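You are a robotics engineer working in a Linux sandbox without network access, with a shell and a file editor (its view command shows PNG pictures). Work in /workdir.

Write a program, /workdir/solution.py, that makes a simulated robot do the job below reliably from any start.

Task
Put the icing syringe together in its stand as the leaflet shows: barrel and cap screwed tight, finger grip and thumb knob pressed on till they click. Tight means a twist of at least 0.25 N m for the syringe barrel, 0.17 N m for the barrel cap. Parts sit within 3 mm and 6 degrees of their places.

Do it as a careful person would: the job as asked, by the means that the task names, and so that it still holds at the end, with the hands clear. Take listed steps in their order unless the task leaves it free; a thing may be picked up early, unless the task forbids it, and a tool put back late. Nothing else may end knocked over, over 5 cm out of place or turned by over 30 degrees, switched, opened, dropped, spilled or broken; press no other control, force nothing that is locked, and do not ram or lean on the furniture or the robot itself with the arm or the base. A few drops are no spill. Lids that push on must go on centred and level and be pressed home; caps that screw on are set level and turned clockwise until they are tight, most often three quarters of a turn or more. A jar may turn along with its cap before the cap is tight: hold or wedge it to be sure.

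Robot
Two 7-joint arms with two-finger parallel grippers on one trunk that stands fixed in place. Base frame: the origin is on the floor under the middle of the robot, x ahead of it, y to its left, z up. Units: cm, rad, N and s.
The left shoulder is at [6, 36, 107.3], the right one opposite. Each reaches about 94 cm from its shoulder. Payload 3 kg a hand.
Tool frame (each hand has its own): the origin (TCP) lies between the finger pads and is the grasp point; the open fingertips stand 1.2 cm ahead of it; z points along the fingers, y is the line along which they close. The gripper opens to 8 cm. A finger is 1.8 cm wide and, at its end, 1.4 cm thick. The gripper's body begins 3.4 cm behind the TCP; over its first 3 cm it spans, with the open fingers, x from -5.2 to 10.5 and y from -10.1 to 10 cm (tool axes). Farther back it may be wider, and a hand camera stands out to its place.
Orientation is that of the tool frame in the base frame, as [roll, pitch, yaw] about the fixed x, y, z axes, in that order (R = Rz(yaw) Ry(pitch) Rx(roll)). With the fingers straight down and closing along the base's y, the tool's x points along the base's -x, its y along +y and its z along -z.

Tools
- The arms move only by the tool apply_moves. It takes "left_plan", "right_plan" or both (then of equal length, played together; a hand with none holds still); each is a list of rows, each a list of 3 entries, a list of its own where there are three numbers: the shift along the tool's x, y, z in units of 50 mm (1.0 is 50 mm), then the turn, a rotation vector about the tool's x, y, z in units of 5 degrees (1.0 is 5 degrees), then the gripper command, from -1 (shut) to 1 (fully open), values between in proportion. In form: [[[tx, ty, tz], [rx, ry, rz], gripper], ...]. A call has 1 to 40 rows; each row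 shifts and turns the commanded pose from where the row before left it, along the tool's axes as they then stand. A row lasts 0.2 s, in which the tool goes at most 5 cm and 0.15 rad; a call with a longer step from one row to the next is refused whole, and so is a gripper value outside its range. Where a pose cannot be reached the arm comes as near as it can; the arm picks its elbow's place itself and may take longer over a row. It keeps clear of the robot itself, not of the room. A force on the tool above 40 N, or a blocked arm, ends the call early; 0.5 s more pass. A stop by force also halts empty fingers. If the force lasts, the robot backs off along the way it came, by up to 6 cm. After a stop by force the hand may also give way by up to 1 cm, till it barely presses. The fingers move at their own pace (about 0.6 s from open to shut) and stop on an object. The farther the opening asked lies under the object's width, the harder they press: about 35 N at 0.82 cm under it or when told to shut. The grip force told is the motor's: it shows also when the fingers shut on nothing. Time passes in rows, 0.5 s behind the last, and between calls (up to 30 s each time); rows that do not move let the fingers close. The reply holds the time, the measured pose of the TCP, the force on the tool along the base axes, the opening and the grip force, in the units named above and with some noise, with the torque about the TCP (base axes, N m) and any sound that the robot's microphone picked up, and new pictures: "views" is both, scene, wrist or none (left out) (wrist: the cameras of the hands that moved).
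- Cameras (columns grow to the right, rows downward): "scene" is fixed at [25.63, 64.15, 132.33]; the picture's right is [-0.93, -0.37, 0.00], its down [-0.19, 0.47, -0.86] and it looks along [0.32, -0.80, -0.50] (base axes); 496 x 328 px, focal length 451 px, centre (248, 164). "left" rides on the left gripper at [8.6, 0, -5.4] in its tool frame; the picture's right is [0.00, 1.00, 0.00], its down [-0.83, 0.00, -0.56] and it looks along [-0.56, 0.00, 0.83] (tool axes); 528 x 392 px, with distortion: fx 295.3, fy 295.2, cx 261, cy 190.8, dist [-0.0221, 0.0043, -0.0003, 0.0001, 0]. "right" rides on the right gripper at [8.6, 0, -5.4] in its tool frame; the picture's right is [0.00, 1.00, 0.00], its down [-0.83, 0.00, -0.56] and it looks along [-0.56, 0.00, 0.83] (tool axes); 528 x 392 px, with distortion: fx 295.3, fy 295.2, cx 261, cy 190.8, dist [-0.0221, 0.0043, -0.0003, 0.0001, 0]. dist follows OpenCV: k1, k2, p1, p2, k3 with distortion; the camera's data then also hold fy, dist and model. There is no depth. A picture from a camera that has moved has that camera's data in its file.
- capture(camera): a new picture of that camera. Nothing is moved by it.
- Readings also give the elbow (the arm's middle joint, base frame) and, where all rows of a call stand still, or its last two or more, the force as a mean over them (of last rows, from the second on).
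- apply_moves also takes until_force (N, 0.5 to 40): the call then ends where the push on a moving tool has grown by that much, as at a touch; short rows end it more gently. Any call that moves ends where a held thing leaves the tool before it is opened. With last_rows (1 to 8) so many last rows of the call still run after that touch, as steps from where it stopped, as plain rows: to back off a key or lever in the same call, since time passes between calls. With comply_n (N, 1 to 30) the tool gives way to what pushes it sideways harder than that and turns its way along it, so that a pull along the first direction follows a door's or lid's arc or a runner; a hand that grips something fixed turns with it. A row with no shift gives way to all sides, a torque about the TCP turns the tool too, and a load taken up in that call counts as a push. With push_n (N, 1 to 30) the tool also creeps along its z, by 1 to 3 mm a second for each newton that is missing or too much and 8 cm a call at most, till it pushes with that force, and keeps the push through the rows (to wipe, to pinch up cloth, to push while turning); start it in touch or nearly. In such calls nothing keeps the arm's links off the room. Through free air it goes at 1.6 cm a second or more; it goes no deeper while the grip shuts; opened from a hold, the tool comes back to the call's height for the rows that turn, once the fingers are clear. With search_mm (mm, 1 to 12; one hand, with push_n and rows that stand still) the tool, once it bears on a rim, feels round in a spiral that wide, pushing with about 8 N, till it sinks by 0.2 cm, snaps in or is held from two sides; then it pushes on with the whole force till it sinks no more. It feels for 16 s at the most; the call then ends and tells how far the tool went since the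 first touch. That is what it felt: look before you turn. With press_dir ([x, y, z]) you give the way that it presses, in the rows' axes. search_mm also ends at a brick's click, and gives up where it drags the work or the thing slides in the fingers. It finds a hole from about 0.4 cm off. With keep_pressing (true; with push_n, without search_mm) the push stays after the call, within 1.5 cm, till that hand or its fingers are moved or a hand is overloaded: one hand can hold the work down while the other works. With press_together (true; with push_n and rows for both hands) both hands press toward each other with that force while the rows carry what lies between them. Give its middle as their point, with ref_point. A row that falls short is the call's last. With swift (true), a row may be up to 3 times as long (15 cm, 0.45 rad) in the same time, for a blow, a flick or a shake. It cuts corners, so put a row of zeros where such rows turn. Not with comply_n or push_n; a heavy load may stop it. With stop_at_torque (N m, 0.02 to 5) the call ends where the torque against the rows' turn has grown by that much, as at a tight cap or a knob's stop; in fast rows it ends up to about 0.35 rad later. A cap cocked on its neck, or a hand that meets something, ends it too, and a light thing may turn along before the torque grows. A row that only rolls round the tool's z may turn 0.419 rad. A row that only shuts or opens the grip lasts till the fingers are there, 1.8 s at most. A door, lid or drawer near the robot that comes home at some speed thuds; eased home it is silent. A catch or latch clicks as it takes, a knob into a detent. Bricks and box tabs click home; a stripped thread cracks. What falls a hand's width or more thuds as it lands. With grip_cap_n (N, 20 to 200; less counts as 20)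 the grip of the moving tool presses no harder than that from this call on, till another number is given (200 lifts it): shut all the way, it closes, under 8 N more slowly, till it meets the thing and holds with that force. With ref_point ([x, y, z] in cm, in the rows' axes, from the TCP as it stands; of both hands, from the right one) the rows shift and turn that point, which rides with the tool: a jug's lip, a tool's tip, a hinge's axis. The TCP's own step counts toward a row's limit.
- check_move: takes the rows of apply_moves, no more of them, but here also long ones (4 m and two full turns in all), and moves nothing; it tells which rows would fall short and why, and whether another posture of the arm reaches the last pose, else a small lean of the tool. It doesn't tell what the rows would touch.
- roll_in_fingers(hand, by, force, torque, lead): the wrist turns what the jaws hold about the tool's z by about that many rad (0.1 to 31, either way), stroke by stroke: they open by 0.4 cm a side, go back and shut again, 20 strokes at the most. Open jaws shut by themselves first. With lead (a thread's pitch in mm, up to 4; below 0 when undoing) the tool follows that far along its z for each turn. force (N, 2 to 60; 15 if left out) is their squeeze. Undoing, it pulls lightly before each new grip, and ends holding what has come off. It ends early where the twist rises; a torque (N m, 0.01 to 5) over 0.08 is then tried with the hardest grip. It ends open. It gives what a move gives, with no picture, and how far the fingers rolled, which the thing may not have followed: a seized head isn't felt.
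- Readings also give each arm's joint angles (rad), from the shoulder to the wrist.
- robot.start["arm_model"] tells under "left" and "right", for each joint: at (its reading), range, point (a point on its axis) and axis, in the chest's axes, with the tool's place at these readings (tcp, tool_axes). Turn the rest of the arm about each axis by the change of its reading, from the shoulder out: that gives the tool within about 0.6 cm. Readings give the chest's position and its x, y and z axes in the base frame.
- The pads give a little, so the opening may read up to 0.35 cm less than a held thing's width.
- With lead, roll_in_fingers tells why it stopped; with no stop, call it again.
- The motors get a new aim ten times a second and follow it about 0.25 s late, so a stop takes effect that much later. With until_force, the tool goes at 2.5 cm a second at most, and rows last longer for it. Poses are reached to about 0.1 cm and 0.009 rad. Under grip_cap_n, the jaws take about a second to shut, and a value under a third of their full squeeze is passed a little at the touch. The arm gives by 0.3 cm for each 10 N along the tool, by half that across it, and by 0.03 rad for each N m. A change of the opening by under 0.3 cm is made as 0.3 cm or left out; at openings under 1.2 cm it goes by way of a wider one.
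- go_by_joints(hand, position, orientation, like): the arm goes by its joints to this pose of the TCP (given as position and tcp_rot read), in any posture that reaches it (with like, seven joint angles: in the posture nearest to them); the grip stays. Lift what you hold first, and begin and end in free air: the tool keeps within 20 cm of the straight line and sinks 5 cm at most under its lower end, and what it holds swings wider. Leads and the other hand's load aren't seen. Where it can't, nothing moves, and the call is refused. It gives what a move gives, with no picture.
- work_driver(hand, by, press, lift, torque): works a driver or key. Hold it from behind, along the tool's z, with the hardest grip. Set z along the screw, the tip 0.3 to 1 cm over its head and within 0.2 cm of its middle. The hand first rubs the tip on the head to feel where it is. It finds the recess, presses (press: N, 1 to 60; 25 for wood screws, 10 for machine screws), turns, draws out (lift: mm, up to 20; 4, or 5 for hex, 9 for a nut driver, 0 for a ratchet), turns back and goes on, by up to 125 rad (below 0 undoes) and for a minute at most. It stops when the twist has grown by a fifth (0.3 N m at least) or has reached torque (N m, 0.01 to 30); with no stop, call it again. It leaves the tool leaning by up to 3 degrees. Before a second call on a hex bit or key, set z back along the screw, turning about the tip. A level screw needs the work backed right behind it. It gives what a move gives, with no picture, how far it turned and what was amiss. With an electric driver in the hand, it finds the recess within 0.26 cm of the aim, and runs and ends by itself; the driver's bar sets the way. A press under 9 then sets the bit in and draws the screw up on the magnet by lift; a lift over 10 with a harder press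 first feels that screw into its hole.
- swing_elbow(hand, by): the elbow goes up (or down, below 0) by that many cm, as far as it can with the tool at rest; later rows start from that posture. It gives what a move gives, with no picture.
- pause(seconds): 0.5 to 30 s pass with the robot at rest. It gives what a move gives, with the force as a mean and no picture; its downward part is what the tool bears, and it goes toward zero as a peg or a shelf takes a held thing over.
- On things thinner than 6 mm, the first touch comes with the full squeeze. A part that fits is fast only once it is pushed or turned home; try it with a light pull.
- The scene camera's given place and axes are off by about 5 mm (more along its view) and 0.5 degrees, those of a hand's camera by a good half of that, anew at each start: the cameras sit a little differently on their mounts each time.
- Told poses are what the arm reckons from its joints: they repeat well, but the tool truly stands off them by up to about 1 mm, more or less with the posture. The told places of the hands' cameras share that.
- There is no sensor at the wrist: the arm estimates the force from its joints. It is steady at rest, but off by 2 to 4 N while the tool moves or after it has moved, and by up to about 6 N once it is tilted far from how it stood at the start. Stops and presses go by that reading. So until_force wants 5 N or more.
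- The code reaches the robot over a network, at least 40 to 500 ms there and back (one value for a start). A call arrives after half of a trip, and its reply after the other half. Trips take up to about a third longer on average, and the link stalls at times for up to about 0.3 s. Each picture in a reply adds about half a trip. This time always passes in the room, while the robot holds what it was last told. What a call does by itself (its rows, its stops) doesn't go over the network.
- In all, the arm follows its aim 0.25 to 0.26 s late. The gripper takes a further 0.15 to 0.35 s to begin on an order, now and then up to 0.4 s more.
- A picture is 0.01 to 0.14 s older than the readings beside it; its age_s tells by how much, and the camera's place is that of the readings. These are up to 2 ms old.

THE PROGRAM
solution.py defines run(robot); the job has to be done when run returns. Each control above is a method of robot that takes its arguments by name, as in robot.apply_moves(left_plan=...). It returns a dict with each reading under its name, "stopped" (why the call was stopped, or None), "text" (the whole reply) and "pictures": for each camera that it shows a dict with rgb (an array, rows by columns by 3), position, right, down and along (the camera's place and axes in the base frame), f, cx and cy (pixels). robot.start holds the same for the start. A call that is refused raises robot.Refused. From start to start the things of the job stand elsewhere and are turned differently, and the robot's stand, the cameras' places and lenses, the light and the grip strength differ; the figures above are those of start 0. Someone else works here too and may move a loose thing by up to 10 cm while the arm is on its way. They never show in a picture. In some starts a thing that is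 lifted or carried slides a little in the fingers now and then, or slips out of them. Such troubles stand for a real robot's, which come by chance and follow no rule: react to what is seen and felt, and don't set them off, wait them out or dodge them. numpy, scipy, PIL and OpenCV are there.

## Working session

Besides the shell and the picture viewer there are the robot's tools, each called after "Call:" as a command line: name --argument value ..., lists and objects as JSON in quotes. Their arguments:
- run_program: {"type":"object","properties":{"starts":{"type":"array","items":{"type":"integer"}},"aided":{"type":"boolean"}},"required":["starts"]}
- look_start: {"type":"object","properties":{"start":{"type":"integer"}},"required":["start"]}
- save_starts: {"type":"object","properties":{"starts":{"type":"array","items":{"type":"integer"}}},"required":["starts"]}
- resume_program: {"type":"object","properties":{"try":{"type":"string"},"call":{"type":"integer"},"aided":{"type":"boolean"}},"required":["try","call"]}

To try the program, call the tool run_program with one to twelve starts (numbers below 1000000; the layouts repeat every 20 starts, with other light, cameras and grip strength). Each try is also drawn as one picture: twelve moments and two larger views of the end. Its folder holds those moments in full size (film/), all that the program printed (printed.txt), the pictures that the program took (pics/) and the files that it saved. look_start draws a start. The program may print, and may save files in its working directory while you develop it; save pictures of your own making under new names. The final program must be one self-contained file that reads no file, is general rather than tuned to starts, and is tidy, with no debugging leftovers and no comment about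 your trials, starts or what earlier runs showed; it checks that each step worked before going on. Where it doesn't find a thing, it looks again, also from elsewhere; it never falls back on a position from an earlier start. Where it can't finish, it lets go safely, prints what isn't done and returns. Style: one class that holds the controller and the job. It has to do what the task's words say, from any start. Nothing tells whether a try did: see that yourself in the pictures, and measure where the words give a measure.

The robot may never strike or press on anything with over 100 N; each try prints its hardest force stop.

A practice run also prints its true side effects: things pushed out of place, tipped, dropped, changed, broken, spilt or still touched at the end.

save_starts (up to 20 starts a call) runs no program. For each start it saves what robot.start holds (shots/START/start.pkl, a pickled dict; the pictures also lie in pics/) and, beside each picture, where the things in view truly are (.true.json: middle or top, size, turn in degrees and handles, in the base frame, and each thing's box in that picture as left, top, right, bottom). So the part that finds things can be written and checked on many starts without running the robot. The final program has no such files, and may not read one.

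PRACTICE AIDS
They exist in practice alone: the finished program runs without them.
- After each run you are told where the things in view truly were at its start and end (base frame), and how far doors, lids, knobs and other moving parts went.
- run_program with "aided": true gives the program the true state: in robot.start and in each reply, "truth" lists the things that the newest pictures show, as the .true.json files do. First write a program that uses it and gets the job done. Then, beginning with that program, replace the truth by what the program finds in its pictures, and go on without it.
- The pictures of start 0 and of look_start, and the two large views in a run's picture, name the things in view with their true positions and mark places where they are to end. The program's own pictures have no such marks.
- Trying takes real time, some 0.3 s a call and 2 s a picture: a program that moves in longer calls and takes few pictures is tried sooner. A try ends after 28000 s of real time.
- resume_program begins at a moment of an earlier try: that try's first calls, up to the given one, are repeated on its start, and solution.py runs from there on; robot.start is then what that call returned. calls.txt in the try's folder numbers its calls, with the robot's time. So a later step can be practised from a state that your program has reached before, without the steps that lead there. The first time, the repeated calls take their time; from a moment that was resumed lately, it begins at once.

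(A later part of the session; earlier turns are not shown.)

```bash
cd /workdir && cat src/4_arm.py && sed -n 1,330p src/5_job.py
```

```text
# ---------------------------------------------------------------- room for the arm

SIDE = {'left': 1, 'right': -1}
DOWN = np.diag([-1.0, 1, -1])
CAMERA_PLACE, CAMERA_AXIS = np.array([8.6, 0, -5.4]), np.array([-0.56, 0, 0.83])
MAP_CORNER, MAP_CELL, MAP_SIZE = np.array([15.0, -70.0]), 0.25, (360, 640)
MARGINS = (0.25, 0.75, 1.25, 2.25)


def make_arm(start, hand):
    model, chest = start['arm_model'][hand], np.array(start['chest position'])
    return Record(side=SIDE[hand], zero=np.array(model['at']), limits=np.array(model['range']),
                  points=np.array(model['point']) + chest, axes=unit(np.array(model['axis'])),
                  tool=frame(np.array(model['tcp']) + chest, square(model['tool_axes'])))


def forward(arm, joints):
    """For rows of joint angles: the tool's poses, and the joints' points and axes."""
    pose, points, axes = frame(np.zeros((len(joints), 3))), [], []
    for point, axis, change in zip(arm.points, arm.axes, (joints - arm.zero).T):
        points.append(pose[:, :3, :3] @ point + pose[:, :3, 3])
        axes.append(pose[:, :3, :3] @ axis)
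        spin = exp(change[:, None] * axis)
        pose = pose @ frame(point - spin @ point, spin)
    return pose @ arm.tool, np.stack(points, 1), np.stack(axes, 1)


def postures(arm, joints, start, goals):
    """Follows the straight ways from one stance to many by damped least squares.
    Returns for each goal the joint angles, what is still missing, and points along the wrist and the forearm."""
    joints = np.tile(joints, (len(goals), 1))
    for share in np.minimum(np.arange(2, 27) // 2 / 8, 1):
        poses, (tool, points, axes) = pose_of(start + share * (goals - start)), forward(arm, joints)
        error = np.c_[(poses - tool)[:, :3, 3] / 30, log(poses[:, :3, :3] @ tool[:, :3, :3].swapaxes(1, 2))]
        slope = np.concatenate([np.cross(axes, tool[:, None, :3, 3] - points) / 30, axes], 2)
        step = (slope @ np.linalg.solve(slope.swapaxes(1, 2) @ slope + 0.002 * np.eye(6), error[..., None]))[..., 0]
        joints = np.clip(joints + step / np.maximum(1, abs(step).max(1, keepdims=True) / 0.4), *arm.limits.T)
    elbow, wrist = points[:, 3], points[:, 4]
    bar = wrist - 8.5 * arm.side * axes[:, 5]  # the forearm's bar lies on the inner side of the wrist
    links = np.concatenate([np.linspace(wrist, elbow, 8), np.linspace(bar, (wrist + elbow) / 2, 4)])
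    return joints, np.linalg.norm(error, axis=1), links


def wrist_room(arm, joints):
    """How far the last joint can still roll the tool clockwise, and how far back."""
    room = np.degrees([joints[..., 6] - arm.limits[6, 0], arm.limits[6, 1] - joints[..., 6]])
    return room[::-1] if arm.axes[6] @ arm.tool[:3, 2] > 0 else room


def stance(arm, poses):
    """Poses as position, lean from the vertical (two parts of a rotation vector) and yaw within the wrist's range."""
    ahead = poses[..., :3, 2]
    lean = unit(np.cross(-Z, ahead)) * np.arccos(np.clip(-ahead[..., 2:], -1, 1))
    level = exp(-lean) @ poses[..., :3, :3]
    centre = heading((poses[..., :3, 3] - arm.points[0]).T) - 45 * arm.side
    yaw = centre + wrap(heading(-level[..., 0].T) - centre)
    return np.concatenate([poses[..., :3, 3], lean[..., :2], np.radians(yaw)[..., None]], -1)


def pose_of(stances):
    return frame(stances[..., :3], exp(stances[..., [3, 4, 4]] * (1, 1, 0)) @ exp(stances[..., 5:] * Z) @ DOWN)


def paced(corners, step):
    """Stances along a chain of corners, after the first, a row apart: at most step cm or a small turn."""
    change = np.diff(corners, axis=0)
    rows = np.maximum(np.linalg.norm(change[:, :3], axis=1) / step, (np.hypot(*change.T[3:5]) + abs(change[:, 5])) / 0.135)
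    at = np.r_[0, np.cumsum(rows + 1e-9)]
    return np.column_stack([np.interp(np.linspace(0, at[-1], int(at[-1]) + 2)[1:], at, column) for column in corners.T])


def arch(heights, slope):
    """The lowest curve over these heights that rises and falls once, by at most slope from each to the next."""
    steps = np.arange(len(heights))
    heights = (heights - slope * abs(steps[:, None] - steps)).max(1)
    return np.minimum(np.maximum.accumulate(heights), np.maximum.accumulate(heights[::-1])[::-1])


def pointing_down(position, yaw, tilt=0):
    """Tool pose: at yaw 0 the camera is on the robot's side; a tilt above 0 points the fingers away from it."""
    return frame(position, turn(Z, yaw) @ turn(Y, -np.asarray(tilt, float)) @ DOWN)


def raised(poses, by):
    return frame((0, 0, by)) @ poses


def spun(poses, point, degrees):
    """Poses turned about the vertical through a point."""
    return frame(point, turn(Z, degrees)) @ frame(-np.asarray(point)) @ poses


def map_cells(points):
    index = ((points[..., :2] - MAP_CORNER) / MAP_CELL + 0.5).astype(np.int32)
    return index[..., 0].clip(0, MAP_SIZE[0] - 1), index[..., 1].clip(0, MAP_SIZE[1] - 1)


def height_map(things, under=None):
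    heights = np.full(MAP_SIZE, TABLE, np.float32) if under is None else under.copy()
    for thing in things:
        points = apply(thing.pose, thing.shape.skin)
        np.maximum.at(heights, map_cells(points), points[:, 2])
    return heights


def widened(heights, margin):
    """The map with everything that stands on the table grown by a margin."""
    size = 2 * int(round(margin / MAP_CELL)) + 1
    grown = cv2.dilate(heights, cv2.getStructuringElement(cv2.MORPH_ELLIPSE, (size, size)))
    return np.where(grown > TABLE + 0.05, grown + margin, np.float32(TABLE + 0.05))


def hand_cloud(opening):
    solids = hand_solids(opening)
    return np.concatenate([skin(solids[:2], 0.45), skin(solids[2:6], 0.9), skin(solids[6:], 1.4)]).astype(np.float32)


def headroom(poses, cloud, maps):
    """For each map and each pose: how far the cloud stays above the map."""
    room = np.zeros((len(maps), len(poses)))
    for first in range(0, len(poses), 100):
        part = poses[first:first + 100].astype(np.float32)
        points = cloud @ part[:, :3, :3].swapaxes(1, 2) + part[:, None, :3, 3]
        cells = map_cells(points)
        room[:, first:first + 100] = [(points[..., 2] - heights[cells]).min(1) for heights in maps]
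    return room


def clearance(poses, cloud, maps):
    """For each pose, how many of the maps the cloud stays above."""
    return (headroom(poses, cloud, maps) > 0).sum(0)


def link_room(links, heights):
    """For each posture: how far the wrist and the forearm stay above a map."""
    return (links[..., 2] - 6.5 - cv2.dilate(heights, np.ones((45, 45)))[map_cells(links)]).min(0)


def brushes(poses, opening, thing):
    """For each pose: whether the hand would touch a thing on its way down to it."""
    points = apply(thing.pose, thing.shape.skin[::3])
    points = (points - np.arange(0, 5, 0.4)[:, None, None] * Z).reshape(-1, 3).astype(np.float32)
    boxes = np.array([(solid.min((0, 1)) - 0.12, solid.max((0, 1)) + 0.12) for solid in hand_solids(opening)[:6]], np.float32)
    touched = []
    for pose in poses.astype(np.float32):
        x, y, z = ((points - pose[:3, 3]) @ pose[:3, :3]).T.copy()
        touched.append(any(((z > a[2]) & (z < b[2]) & (y > a[1]) & (y < b[1]) & (x > a[0]) & (x < b[0])).any() for a, b in boxes))
    return np.array(touched, bool)


# ---------------------------------------------------------------- the job

def part(seat, mouth, holds, squeeze, slant=0, touch=6, short=0.35, play=0.28, shut=0):
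    """seat, mouth: heights of its bottom over the table when it is home, and when it can first meet the rest.
    holds: (height of the gripped spot, how far the TCP stays behind it, width); the first is the one to put it in with,
    at up to slant degrees off its axis. The fingers close with the force squeeze, to the opening shut at the least.
    It goes down till the force touch, and may then be short of its seat by short; when its step is done, by play."""
    return Record(seat=seat, mouth=mouth, holds=holds, squeeze=squeeze, slant=slant, touch=touch, short=short,
                  play=play, shut=shut)


PARTS = {  # in the leaflet's order
    'ring': part(5.6, 6.5, [(1.65, 0.75, 5.0), (1.05, 0.6, 5.0)], 30, slant=30, touch=8),
    'nozzle': part(3.0, 6.0, [(5.2, 0.75, 2.08), (4.6, 0.5, 2.08)], 25, slant=75, short=1.4),
    'seal': part(6.3, 8.7, [(0.33, 1.0, 3.95)], 20, touch=24, short=2.7, play=1.55, shut=3.6),  # the barrel drives it home
    'barrel': part(6.87, 8.7, [(8.5, 0.5, 3.94), (7.0, 0.4, 3.94)], 32, short=1.75),
    'plunger': part(8.7, 16.9, [(11.4, 0.3, 1.0), (7.0, 0.5, 1.0), (4.5, 0.4, 1.0)], 25),
    'cap': part(15.7, 22.2, [(2.45, 0.85, 2.0), (0.8, 0.6, 5.0)], 200, short=1.1),
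    'grip': part(17.3, 22.2, [(0.85, 0.85, 3.0)], 200, short=0.7),
    'knob': part(21.2, 22.2, [(1.0, 0.5, 2.8)], 200, short=0.6),
}
SNAPPED = ('grip', 'knob')
THREAD, PITCH = 900, 0.3  # degrees from where a thread takes to where it is home; its rise in one turn
FINGER_GAP, SHOVE = 1.2, 6
SURE, FAIR = 0.48, 0.33  # shares of a model's edges that a picture bears out


class SyringeJob:
    """One hand works at a time while the other is parked. A step that fails raises RuntimeError and is tried again."""

    def __init__(self, robot):
        self.robot, self.now = robot, robot.start
        self.arms = {hand: make_arm(robot.start, hand) for hand in SIDE}
        self.cameras = {hand: Record(mount=np.eye(4), wood=None) for hand in SIDE}
        self.openings, self.hand = dict.fromkeys(SIDE, 8.0), 'right'
        self.things, self.leaflets, self.table, self.backdrop = {}, [], None, height_map(())
        self.load, self.carried, self.seated, self.fastened = None, set(), {}, set()
        self.turned = {'barrel': 0, 'cap': 0}
        self.failures, self.chance = 0, np.random.default_rng(0)

    # ------------------------------------------------------------ moving

    def reading(self, name):
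        return np.array(self.now[f'{self.hand}_{name}'])

    def tool(self, hand=None):
        hand = hand or self.hand
        return frame(self.now[hand + '_position'], Rotation.from_euler('xyz', self.now[hand + '_tcp_rot']).as_matrix())

    def rows(self, poses):
        steps = np.linalg.inv([self.tool(), *poses[:-1]]) @ poses
        grip = self.openings[self.hand] / 4 - 1
        return [[(s[:3, 3] / 5).tolist(), (np.degrees(log(s[:3, :3])) / 5).tolist(), grip] for s in steps]

    def rolls(self, degrees, count):
        """Rows that turn the tool about its own z; above 0 that is clockwise."""
        return [[[0, 0, 0], [0, 0, float(degrees) / count / 5], self.openings[self.hand] / 4 - 1]] * count

    def send(self, rows, **options):
        self.now = self.robot.apply_moves(**{self.hand + '_plan': rows}, **options)
        if self.load and not self.holding(self.load.width):
            name, self.load = self.load.name, None
            raise RuntimeError(f'the {name} slipped out of the fingers')

    def holding(self, width):
        return self.reading('gripper_force') > 4 and -0.25 - 0.08 * width < self.reading('opening') - width < 0.3

    def line(self, start, goal, step):
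        """Poses after start up to goal, a row apart."""
        return pose_of(paced(stance(self.arms[self.hand], np.array([start, goal])), step))

    def move(self, poses):
        for first in range(0, len(poses), 40):
            chunk = poses[first:first + 40]
            self.send(self.rows(chunk))
            miss = np.linalg.inv(chunk[-1]) @ self.tool()
            if self.now['stopped'] or np.linalg.norm(miss[:3, 3]) > 1.5 or np.linalg.norm(log(miss[:3, :3])) > 0.06:
                raise RuntimeError('the arm did not get where it was sent')

    def rise(self, by):
        """Straight up, slowly at first."""
        clear = raised(self.tool(), 1.5)
        self.move(np.concatenate([self.line(self.tool(), clear, 0.8), self.line(clear, raised(clear, by - 1.5), 3)]))

    def settle(self, goal):
        """Goes to a pose closely; a last short step downward takes the joints out of their dead band."""
        for _ in range(3):
            self.move(np.concatenate([self.line(self.tool(), raised(goal, 0.3), 2.5), [goal]]))
            if np.linalg.norm((self.tool() - goal)[:3, 3] * (1, 1, 0.25)) < 0.065:
                return

    def descend(self, goal, force):
        """Goes down gently, till the goal or till it bears with this force."""
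        poses = self.line(self.tool(), goal, 0.4)
        for first in range(0, len(poses), 40):
            self.send(self.rows(poses[first:first + 40]), until_force=force)
            if self.now['stopped']:
                return

    def push(self, rows, force, **options):
        """Plays rows while pressing straight down."""
        self.send(rows, push_n=force, press_dir=(-self.tool()[2, :3]).tolist(), **options)

    def set_opening(self, opening):
        self.load, self.openings[self.hand] = None, min(float(opening), 8.0)
        self.send(self.rolls(0, 1))

    def close_on(self, width, squeeze, shut=0):
        opening, self.openings[self.hand] = self.openings[self.hand], shut
        self.send(self.rolls(0, 1), grip_cap_n=squeeze)
        if not self.holding(width):
            self.set_opening(opening)
            raise RuntimeError('the fingers did not close on the part')

    def maps(self, without=(), margins=MARGINS):
        heights = height_map([t for name, t in self.things.items() if name not in without], self.backdrop)
        return [widened(heights, margin) for margin in margins]

    def cloud(self):
        """Points on the hand and its load, in the tool frame."""
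        if not self.load:
            return hand_cloud(self.openings[self.hand])
        load = apply(self.load.hold, SHAPES[self.load.name].skin[::2])
        return np.concatenate([hand_cloud(self.load.width), load]).astype(np.float32)

    def rate(self, hand, poses, cloud, maps, reserve=0):
        """What each pose costs in room, joint margins and way to go; infinite where it cannot be taken.
        reserve is how far the wrist must then still be able to turn clockwise."""
        cost = np.array([np.inf, 3, 1.2, 0.4, 0])[clearance(poses, cloud, maps)]
        free, arm = np.flatnonzero(cost < np.inf), self.arms[hand]
        if len(free):
            start, goals = stance(arm, self.tool(hand)), stance(arm, poses[free])
            joints, missing, links = postures(arm, self.now[hand + '_joint angles'], start, goals)
            margin = np.minimum(joints - arm.limits[:, 0], arm.limits[:, 1] - joints - (0, 0, 0, 0.1, 0, 0, 0)).min(1)
            margin = np.minimum(margin, np.radians(wrist_room(arm, joints)[0] - reserve))
            usable = (missing < 0.003) & (margin > 0.1) & (link_room(links, maps[0]) > 0)
            cost[free] += np.where(usable, 6 * ramp(-margin, -0.5, 0) ** 2, np.inf)
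            cost[free] += 0.2 * abs(goals[:, 5] - start[5]) + 0.05 * np.maximum(0, -arm.side * goals[:, 1] - 10)
        return cost + self.failures * self.chance.random(len(poses))

    def cheapest(self, poses, cost):
        if cost.min() == np.inf:
            raise RuntimeError('there is no room for the hand')
        return poses[cost.argmin()]

    def travel(self, goal):
        """Goes to a pose, straight or by a bend, rising over what is in the way. A load is carried low."""
        arm, cloud, (bare, *wide) = self.arms[self.hand], self.cloud(), self.maps(margins=(0, 2.25, 1.25))
        start, end = stance(arm, np.array([self.tool(), goal]))
        for heights, span in product(np.maximum(np.clip(wide, TABLE + 2, TABLE + 31), bare), ((0, 99), (0, 42), (48, 99))):
            corners = np.array([start, start, end, end])
            corners[1:3, 0] = np.clip(corners[1:3, 0], *span)
            way = np.array([start, *paced(corners, 1.2)])
            if self.load:
                way[1:-1, 2] = min(start[2], end[2])
            room = np.minimum(headroom(pose_of(way), cloud, [heights])[0],
                              link_room(postures(arm, self.reading('joint angles'), start, way)[2], heights) + 1)
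            room[0] *= room[0] > -50  # it may begin right at the wall
            way[:, 2] = arch(way[:, 2] - np.minimum(room, 0), 1.2)
            if way[:, 2].max() > max(118, start[2] + 1, end[2] + 1):
                continue
            poses = pose_of(paced(np.array([start, *way, end]), 3.5 if self.load else 4.3))
            sparse = poses[::-1][::len(poses) // 40 + 1][::-1]
            if 'fall short' not in self.robot.check_move(**{self.hand + '_plan': self.rows(sparse)})['text']:
                return self.move(poses)
        raise RuntimeError('there is no clear way for the arm')

    def park(self):
        side = SIDE[self.hand]
        self.travel(pointing_down((36, 44 * side, 108), -40 * side))

    def use(self, hand):
        if hand != self.hand:
            self.park()
            self.hand = hand

    # ------------------------------------------------------------ looking

    def look(self):
        picture = self.robot.capture(camera=self.hand)['pictures'][self.hand]
        held = [apply(self.load.hold, solid) for solid in SOLIDS[self.load.name]] if self.load else []
        return make_view(picture, self.cameras[self.hand], float(self.reading('opening')), self.tool(), held)

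    def look_twice(self, pose, point):
        """Two views of a point under the hand: one from turned aside, and one from over this pose."""
        cloud, maps, lifts = self.cloud(), self.maps(), np.array([0, 3, 6, 10])
        above = np.array([raised(pose, lift) for lift in lifts])
        last = self.cheapest(above, self.rate(self.hand, above, cloud, maps) + 0.1 * lifts)
        choices = np.array(list(product((80, -80, 55, -55, 30, -30), lifts)))
        aside = np.array([raised(spun(pose, point, spin), lift) for spin, lift in choices])
        cost = self.rate(self.hand, aside, cloud, maps) + 40 / abs(choices[:, 0]) + 0.1 * choices[:, 1]
        views = []
        for goal in [aside[cost.argmin()], last] if cost.min() < np.inf else [last]:
            self.travel(goal)
            views.append(self.look())
        return views

    def look_round(self, point, distance, count):
        """Views of a point from well different sides."""
        yaws, tilts = np.array(list(product(range(0, 360, 20), (-10, -25)))).T
        poses = pointing_down((0, 0, 0), yaws, tilts)
        poses[:, :3, 3] = point - poses[:, :3, :3] @ (CAMERA_PLACE + distance * CAMERA_AXIS)
        cost, chosen, views = self.rate(self.hand, poses, self.cloud(), self.maps()), [], []
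        while len(chosen) < count and cost.min() < np.inf:
            chosen.append(cost.argmin())
            cost[abs(wrap(yaws - yaws[chosen[-1]])) < 70] = np.inf
        now, then = (stance(self.arms[self.hand], p)[..., 5] for p in (self.tool(), poses[chosen]))
        for i in np.argsort(then)[::1 if not chosen or now < then.mean() else -1]:
            self.travel(poses[chosen[i]])
            views.append(self.look())
        return views

    def look_at_stand(self):
        """Two views from over the stand, in which it is measured anew."""
        for _ in range(3):
            if 'stand' not in self.things:
                self.find('stand')
            stand = self.things['stand']
            over = apply(stand.pose, (stand.shape.skin[:, 2].max() + 6) * Z)
            poses = pointing_down(over, heading(-self.tool()[:3, 0]) + np.arange(0, 360, 30))
            views = self.look_twice(self.cheapest(poses, self.rate(self.hand, poses, self.cloud(), self.maps())), over)
            if self.track('stand', views):
                return views
        raise RuntimeError('the stand is not where it seemed to be')

    def sweep(self):
        """Views of the whole table from above, with both hands."""
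        views = []
        for hand in sorted(SIDE, key=lambda hand: hand != self.hand):
            self.use(hand)
            self.openings[hand] = 8.0
            for y in (50, 34, 18, 2) if hand == 'left' else (-36, -20, -4, 12):
                self.travel(pointing_down((53, y, 110), -90 * SIDE[hand], -22) @ frame(-CAMERA_PLACE))
                views.append(self.look())
        return views

    def others(self, name):
        return self.leaflets + [t for other, t in self.things.items() if other != name and (name, other) != ('seal', 'holder')]

    def search(self, name, views, least=FAIR):
        """Looks for a thing in these views and notes its place; tells whether it is there."""
        known, grounds = self.others(name), (PEG_HEIGHT, 0) if name == 'seal' else (0,)
        found = [search_table(name, views, known, self.table, grounds, self.stack_shape() if name == 'stand' else SHAPES[name])]
        if name in self.carried and 'stand' in self.things:
            spec = PARTS[name]
            found.append(search_stand(name, views, known, self.seat_pose(name, 0), min(spec.mouth - spec.seat, 3) + 1.6))
        found = [thing for thing in found if thing and thing.match > least and thing.score > 0.6 * FAIR]
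        if found:
            self.things[name] = max(found, key=lambda thing: thing.score)
            self.complete(name, views)
        return bool(found)

    def complete(self, name, views):
        """What the outline alone does not tell: the barrel's top end, and how the seal's holder lies."""
        thing, holder = self.things[name], self.things.get('holder')
        if name == 'barrel' and barrel_upside(thing, views, self.others(name)) < -1:
            thing.pose = thing.pose @ frame((0, 0, 10), turn(X, 180))
        if name == 'seal' and abs(middle_of(thing)[2] - 0.3 - TABLE - PEG_HEIGHT) < 0.4:
            if not holder or np.linalg.norm((apply(holder.pose, -HOLDER_PEG * X) - thing.pose[:3, 3])[:2]) > 1:
                self.things['holder'] = find_holder(thing, views, self.others('holder'))

    def find(self, name):
        """Looks for a thing whose place is not known: round the hand, then over the whole table."""
        self.things.pop(name, None)
        if not self.load:
            self.openings[self.hand] = 8.0
        views = self.look_round(self.tool()[:3, 3] * (1, 1, 0) + TABLE * Z, 42 if self.load else 34, 3)
        self.review(views)
        if self.search(name, views):
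            return
        if self.load:
            self.lay_aside()
        views += self.sweep()
        self.review(views)
        if not self.search(name, views):
            raise RuntimeError(f'the {name} is not to be seen')

    def review(self, views, but=None):
        """Checks the things that these views show well, and looks anew for those that are no longer in their places."""
        gone = []
        for name, thing in self.things.items():
            if name not in ('holder', but):
                trial = altered(thing)
                fit([trial], views, self.others(name), (3, 1.5))
                if trial.shown > 0.7 and trial.match < 0.8 * FAIR:
                    gone.append(name)
        for name in gone:
            self.search(name, views, SURE)

    def track(self, name, views):
        """Measures a thing in close views; tells whether it was where it had been thought to be."""
        thing = self.things[name]
        before = thing.pose
        fit([thing], views, self.others(name), (7, 4.5, 3, 2, 1.5, 1, 0.8))
        if thing.match < SURE and not self.search(name, views, max(thing.match + 0.08, FAIR)) and thing.match < FAIR:
            self.find(name)
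            return False
        self.complete(name, views)
        self.review(views, but=name)
        thing = self.things[name]
        thing.pose = aligned(thing.pose, before, LOOKS[name][1])
        shift, swing = difference(thing, before)
        return np.linalg.norm(shift) < 0.8 and swing < 17

    def check_hold(self, views):
        """Measures how the load sits in the fingers, for it may have slid or swung."""
        load, views, trials = self.load, [from_tool(view) for view in views], []
        downward = unit(-self.tool()[2, :3] * (1, 0, 1))
        for swing, slide in product((0, 12, -12, 25, -25), (0, 0.35, 0.7, 1.2)):
            pose = frame(slide * downward, turn(Y, swing)) @ load.hold
            trials.append(make_thing(load.name, pose, (0.2, 0.02, 0.2, 0.3, 3, 0.3), HELD_SHAPES[load.name]))
            fit(trials[-1:], views, (), (6, 4, 3, 2, 1.5, 1))
        best = max(trials, key=lambda trial: trial.match + 0.06 * (trial is trials[0]))
        best.pose = aligned(best.pose, load.hold, LOOKS[load.name][1])
        shift, swing = difference(best, load.hold)
        if best.match > FAIR and (np.linalg.norm(shift) > 0.22 or swing > 2.5):
            load.hold = best.pose

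    def survey(self):
        """Finds the table, the leaflets and the parts, and measures how the cameras sit on the hands."""
        self.hand = 'right'
        self.use('left')
        views = self.sweep()
        for camera in self.cameras.values():
            camera.wood = wood_chroma([v for v in views if v.camera is camera])
        self.map_room(views)
        if not self.search('stand', views, 0.2):
            self.find('stand')
```

```bash
cd /workdir && sed -n 330,600p src/5_job.py
```

```text
            self.find('stand')
        for name in ('ring', 'cap', 'knob'):
            self.search(name, views, 0.2)
        close = []
        for hand in ('right', 'left'):
            self.use(hand)
            close += self.look_round(self.things['stand'].pose[:3, 3] + 4 * Z, 23, 3)
        marks = {name: pinned(thing) for name, thing in self.things.items() if abs(thing.pose[2, 2]) > 0.99}
        for _ in range(2):
            fit(list(marks.values()), views + close, self.leaflets, (5, 4, 3, 2, 1.5, 1, 0.8), list(self.cameras.values()))
        if marks['stand'].match < 0.9 * SURE:
            raise RuntimeError('the views of the stand do not agree')
        self.things = {'stand': altered(marks['stand'], slack=RESTING)}
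        for name in ('ring', 'cap', 'knob', 'barrel', 'plunger', 'grip', 'nozzle', 'seal'):
            self.search(name, views)
        self.map_room(views)

    def map_room(self, views):
        """The table's top, and a height map of what is not part of the job: leaflets, wall and clutter."""
        wood, seen = wood_cells(views)
        self.table, self.leaflets = table_top(wood), find_leaflets(views, wood, seen)
        heights = cv2.morphologyEx(height_map(self.leaflets), cv2.MORPH_CLOSE, np.ones((3, 3)))
        for leaflet in self.leaflets:
            heights[map_cells(leaflet.pose[:3, 3] + 7.25 * X)[0]:] = TABLE + 100
        known = widened(height_map(self.things.values(), heights), 2)[map_cells(CELLS)] > TABLE + 1
        clutter = (cv2.erode(self.table.astype(np.uint8), np.ones((5, 5))) > 0) & seen & (wood < 0.4) & ~known
        for height in np.arange(1.5, 12, 1.5):
            cells = map_cells(CELLS[clutter])
            heights[cells] = np.maximum(heights[cells], TABLE + height + 0.5)
            clutter &= wood_cells(views, height)[0] < 0.4
        self.backdrop = heights

    # ------------------------------------------------------------ taking parts up

    def grasps(self, name, density):
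        """The ways to pinch a part across its axis from above, cheapest first.
        For a tight spot (density above 0) more of them are tried, with the fingers less open, and also askew: the part
        then turns into line as they close."""
        thing, period, tight = self.things[name], LOOKS[name][1], density > 0
        spins = np.arange(0, 360, period) + (30 if period == 60 else 0) if period else heading(thing.pose[2]) + np.arange(0, 360, 15)
        grid = np.array(list(product(range(-165, 181, 15), spins, [0])) * max(1, density * (40 if period else 6)), float)
        slants, spins, backs = (grid + tight * self.chance.uniform(-1, 1, grid.shape) * (7.5, 0 if period else 7.5, 0.2)).T
        maps, found = self.maps([name]), []
        for (kind, (height, behind, width)), skew in product(enumerate(PARTS[name].holds), (0, 10, -10, 20, -20) if tight else [0]):
            opening = width / np.cos(np.radians(skew)) + 1.9 * np.tan(np.radians(abs(skew))) + (0.9 if tight else FINGER_GAP)
            grasps = frame(height * Z, turn(Z, spins) @ turn(Y, slants) @ DOWN) @ frame(-(behind + backs[:, None]) * Z)
            poses = spun(thing.pose @ grasps, apply(thing.pose, height * Z), skew)
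            index = np.flatnonzero((poses[:, 2, 2] < -0.3) & (abs(poses[:, 2, 1]) < 0.55))
            index = index[clearance(poses[index], hand_cloud(opening), maps[:1]) > 0][:150 * max(1, density)]
            index = index[~brushes(poses[index], opening, thing)]
            for hand in SIDE:
                cost = self.rate(hand, poses[index], hand_cloud(opening), maps) + 0.3 * (hand != self.hand)
                cost += 6 * abs(poses[index, 2, 1]) + 2 * (1 + poses[index, 2, 2]) + abs(skew) / 20
                found += [Record(hand=hand, hold=np.linalg.inv(grasps[i]), approach=np.linalg.inv(thing.pose) @ poses[i], kind=kind,
                                 slant=abs(slants[i]), width=width, opening=opening, cost=c, rest=None)
                          for i, c in zip(index, cost) if c < np.inf]
        return sorted(found, key=lambda grasp: grasp.cost)

    def seat_pose(self, name, spin):
        """Where a part belongs, turned by spin about the stand's axis."""
        stand, spec = self.things['stand'].pose, PARTS[name]
        return frame((*apply(stand, 6 * Z)[:2], TABLE + spec.seat), turn(Z, heading(stand[:3, 0]) + spin))

    def seat_spin(self, name, hand, hold, width):
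        """The best turn at which a hand can put in a part held like this, and its cost."""
        spins, spec = np.arange(0, 360, LOOKS[name][1] or 15), PARTS[name]
        if name == 'grip':  # its wings go across two flats, as near as can be to the way the leaflet shows them
            spins = spins + 60 * round((90 - heading(self.things['stand'].pose[:3, 0])) / 60)
        poses = np.array([raised(self.seat_pose(name, spin), max(1, spec.short)) for spin in spins]) @ np.linalg.inv(hold)
        cloud, maps = hand_cloud(width + FINGER_GAP), self.maps(['stand', name])
        cost = self.rate(hand, poses, cloud, maps, 170 if name in self.turned else 0)
        cost += self.rate(hand, raised(poses, spec.mouth - spec.seat + 1.5), cloud, maps)
        cost[clearance(poses, cloud, [widened(height_map([self.things['stand']]), 0.25)]) == 0] = np.inf
        return spins[cost.argmin()], cost.min() / 2

    def open_room(self, name):
        """For each cell: how far it lies from things other than this one, and how far from the table's edge."""
        taken = self.maps([name], [0.25])[0][map_cells(CELLS)] > TABLE + 0.2
        return [cv2.distanceTransform(free.astype(np.uint8), cv2.DIST_L2, 5) * CELL for free in (~taken, self.table)]

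    def free_spots(self, name):
        """Places on the table with room round them, near the stand, and what each costs."""
        room, inland = self.open_room(name)
        stand = self.things['stand'].pose[:2, 3] if 'stand' in self.things else self.tool()[:2, 3]
        score = np.minimum(room, 9) + np.minimum(inland, 7) - 0.1 * np.linalg.norm(CELLS - stand, axis=-1)
        score -= 6 * ramp(CELLS[..., 0], 55, 75)
        score[(room < 4) | (inland < 4)] = -9
        return [(CELLS[cell], (score.max() - score[cell]) / 3) for cell in peaks(score, 6, 6) if score[cell] > -9]

    def rest_pose(self, name, hand, hold, width, tilt, spots):
        """The best pose in which a hand can set down a part held like this, tilted so about the fingers' line, and its cost."""
        axes = turn(Z, np.arange(0, 360, 20))[:, None] @ turn(Y, [tilt, -tilt] if tilt else [0]) @ turn(Z, 90 - heading(hold[1]))
        axes, model = axes.reshape(-1, 3, 3), SHAPES[name]
        shifts = np.c_[-(axes @ model.middle)[:, :2], np.full(len(axes), TABLE - (model.skin @ axes[0, 2]).min())]
        rests = np.concatenate([frame(shifts + (*spot, 0), axes) for spot, _ in spots])
        poses = rests @ np.linalg.inv(hold)
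        cost = self.rate(hand, poses, hand_cloud(width + FINGER_GAP), self.maps([name]))
        cost += np.repeat([extra for _, extra in spots], len(axes))
        for i in np.argsort(cost)[:8]:
            if not brushes(poses[[i]], width + FINGER_GAP, make_thing(name, rests[i]))[0]:
                return rests[i], cost[i]
        return None, np.inf

    def direct_grasp(self, name, grasps):
        """The best of these grasps that serves to put the part in, if any."""
        best, least = None, np.inf
        for grasp in sorted(grasps, key=lambda grasp: grasp.cost + grasp.slant / 15):
            cost = grasp.cost + grasp.slant / 15
            if grasp.kind == 0 and grasp.slant <= PARTS[name].slant + 1 and cost < least:
                cost += self.seat_spin(name, grasp.hand, grasp.hold, grasp.width)[1]
                best, least = (grasp, cost) if cost < least else (best, least)
        return best

    def relay_grasp(self, name, grasps, tilts):
        """The best of these grasps that serves to set the part down again, at the first of the tilts that can be had."""
        best, least, spots = None, np.inf, self.free_spots(name)
        for tilt in tilts if spots else ():
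            for grasp in grasps[:12]:
                if grasp.cost < least:
                    cost = grasp.cost + self.rest_pose(name, grasp.hand, grasp.hold, grasp.width, tilt, spots)[1]
                    best, least = (altered(grasp, rest=tilt), cost) if cost < least else (best, least)
            if best:
                return best

    def plan_grasp(self, name):
        """The grasp to take: one to put the part in with, or else one to set it down in a better pose."""
        for density in (0, 1, 5):
            kinds = {}
            for grasp in self.grasps(name, density):
                kinds.setdefault((grasp.hand, grasp.kind, round(heading(grasp.hold[::2, 2]) / 15)), grasp)
            grasps = list(kinds.values())
            best = self.direct_grasp(name, grasps) or self.relay_grasp(name, grasps, (64, 90) if name == 'nozzle' else (0, 15, 90))
            if best:
                return best

    def plan_shove(self, name):
        """The best way to push a part into the open with the shut fingers; one that lies goes along its axis."""
        thing, maps, cloud, plans = self.things[name], self.maps([name]), hand_cloud(0), []
        points, middle, (room, inland) = apply(thing.pose, thing.shape.skin), middle_of(thing), self.open_room(name)
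        sides, tilts = np.array(list(product(range(0, 360, 90), range(-30, 31, 10)))).T
        for bearing in heading(thing.pose[:3, 2]) + np.arange(0, 360, 20 if abs(thing.pose[2, 2]) > 0.9 else 180):
            ahead = turn(Z, bearing)[:, 0]
            ends = table_cells(points + SHOVE * ahead)
            lane = frame(np.arange(1, SHOVE + 1)[:, None] * ahead + 0.2 * Z)
            if inland[ends].min() < 1.5 or not clearance(lane, points, maps[:1]).all():
                continue
            behind = middle + ahead * (((points - middle) @ ahead).min() - np.where(sides % 180, 3, 2))[:, None]
            behind[:, 2] = TABLE + 1.2 + np.clip(np.ptp(points[:, 2]) - 1, 0.3, 3)
            poses, shift = pointing_down(behind, bearing + sides, tilts), (SHOVE + 1) * ahead
            for hand in SIDE:
                cost = sum(self.rate(hand, frame(share * shift) @ poses, cloud, maps) for share in (0, 0.5, 1)) / 3 + abs(tilts) / 30
                cost[brushes(poses, 0, thing)] = np.inf
                plans.append(Record(hand=hand, approach=np.linalg.inv(thing.pose) @ poses[cost.argmin()], shift=shift, opening=0,
                                    cost=cost.min() - 2 * np.minimum(room[ends], 6).mean()))
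        best = min(plans, key=lambda plan: plan.cost, default=None)
        if not best or best.cost == np.inf:
            raise RuntimeError(f'there is no way to get at the {name}')
        return best

    def reach_for(self, name):
        """Brings the fingers down round a part, or behind one that has to be pushed first. Returns the plan and its goal."""
        for _ in range(5):
            for needed in ('stand', name):
                if needed not in self.things:
                    self.find(needed)
            plan, thing = self.plan_grasp(name) or self.plan_shove(name), self.things[name]
            self.use(plan.hand)
            self.openings[self.hand] = min(plan.opening, 8.0)
            if self.track(name, self.look_twice(raised(thing.pose @ plan.approach, 8), middle_of(thing))):
                goal = self.things[name].pose @ plan.approach
                if clearance(goal[None], self.cloud(), self.maps([name], [0]))[0]:
                    break
        else:
            raise RuntimeError(f'the {name} is not where it seemed to be')
        self.settle(raised(goal, 2.5 if plan.opening else 6))
        self.descend(goal, 7)
        if np.linalg.norm((self.tool() - goal)[:3, 3]) > 0.3:
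            raise RuntimeError(f'the fingers met something on their way to the {name}')
        return plan, goal

    def shove(self, name, shift):
        start = self.tool()
        self.descend(frame(shift) @ start, 12)
        self.things[name].pose = frame(0.8 * (self.tool() - start)[:3, 3] * (1, 1, 0)) @ self.things[name].pose
        self.move(self.line(self.tool(), frame(-0.15 * shift) @ self.tool(), 1))
        self.rise(7)

    def pick(self, name):
        """Takes a part up; returns the tilt at which it has to be set down first, or None."""
        for _ in range(4):
            plan, goal = self.reach_for(name)
            if plan.opening:
                break
            self.shove(name, plan.shift)
        else:
            raise RuntimeError(f'the {name} stays in a tight spot')
        self.close_on(plan.width, PARTS[name].squeeze, PARTS[name].shut)
        miss = (np.linalg.inv(goal) @ self.tool())[:3, 3] * (1, 0, 1)
        self.load = Record(name=name, width=plan.width, hold=frame(-miss) @ plan.hold)
        self.carried.add(name)
        del self.things[name]
        self.rise(3)
        return plan.rest

    def set_down(self, tilt):
        """Sets the load down on a free spot of the table."""
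        load, spots = self.load, self.free_spots(self.load.name)
        rest, cost = self.rest_pose(load.name, self.hand, load.hold, load.width, tilt, spots) if spots else (None, np.inf)
        if cost == np.inf:
            raise RuntimeError(f'there is no place to set the {load.name} down')
        self.check_hold(self.look_twice(raised(rest, 3) @ np.linalg.inv(load.hold), rest[:3, 3]))
        self.settle(raised(rest, 1) @ np.linalg.inv(load.hold))
        self.descend(raised(rest, -0.5) @ np.linalg.inv(load.hold), 5)
        self.set_opening(load.width + FINGER_GAP)
        self.things[load.name] = make_thing(load.name, rest, TUMBLED if tilt % 90 else RESTING)
        self.rise(6)

    def lay_aside(self):
        self.set_down(64 if self.load.name == 'nozzle' else 0)

    # ------------------------------------------------------------ putting parts in

    def stack_shape(self):
        """The stand with the parts that are in it."""
        return shape(SOLIDS['stand'] + [apply(place, solid) for name, place in self.seated.items() for solid in SOLIDS[name]])

    def note_seated(self, name, spin):
        self.things.pop(name, None)
        self.seated[name] = frame(PARTS[name].seat * Z, turn(Z, spin))
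        self.things['stand'].shape = self.stack_shape()

    def unseat(self, name):
        del self.seated[name]
        self.things['stand'].shape = self.stack_shape()

    def rod_tip(self, views):
        """Where the plunger's tip is; its rod may lean a little."""
        rod = make_thing('rod', self.seat_pose('knob', 0) @ frame(0.95 * Z), (0.2, 0.2, 0.1, 1, 1, 1))
        fit([rod], views, (), (6, 4, 2.5, 1.5, 1))
        return rod.pose[:2, 3]

    def insert(self, name):
        """Brings the held part over the stand and lowers it till it bears."""
        spec, load = PARTS[name], self.load
        for _ in range(4):
            if 'stand' not in self.things:
                self.find('stand')
            if not self.load:
                raise RuntimeError('the stand was moved')
            spin, cost = self.seat_spin(name, self.hand, load.hold, load.width)
            if cost == np.inf:
                self.lay_aside()
                raise RuntimeError(f'this hand cannot put the {name} in')
            over = raised(self.seat_pose(name, spin), spec.mouth - spec.seat + (4.2 if name == 'nozzle' else 2.5))
            views = self.look_twice(over @ np.linalg.inv(load.hold), over[:3, 3])
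            self.check_hold(views)
            if self.track('stand', views):
                break
        else:
            raise RuntimeError('the stand is not where it seemed to be')
        seat = self.seat_pose(name, spin)
        if name in ('cap', 'knob'):
            seat[:2, 3] = self.rod_tip(views)
        goal = seat @ np.linalg.inv(load.hold)
        self.settle(raised(goal, spec.mouth - spec.seat + 0.6))
        self.descend(raised(goal, -0.4 - spec.touch / 15), spec.touch)
        if self.height_over_seat() > spec.short:
            self.push(self.rolls(0, 4), 10, search_mm=3)
            self.descend(raised(self.tool(), -self.height_over_seat() - 0.5), spec.touch)
        if self.height_over_seat() > spec.short:
            raise RuntimeError(f'the {name} did not go in')
```

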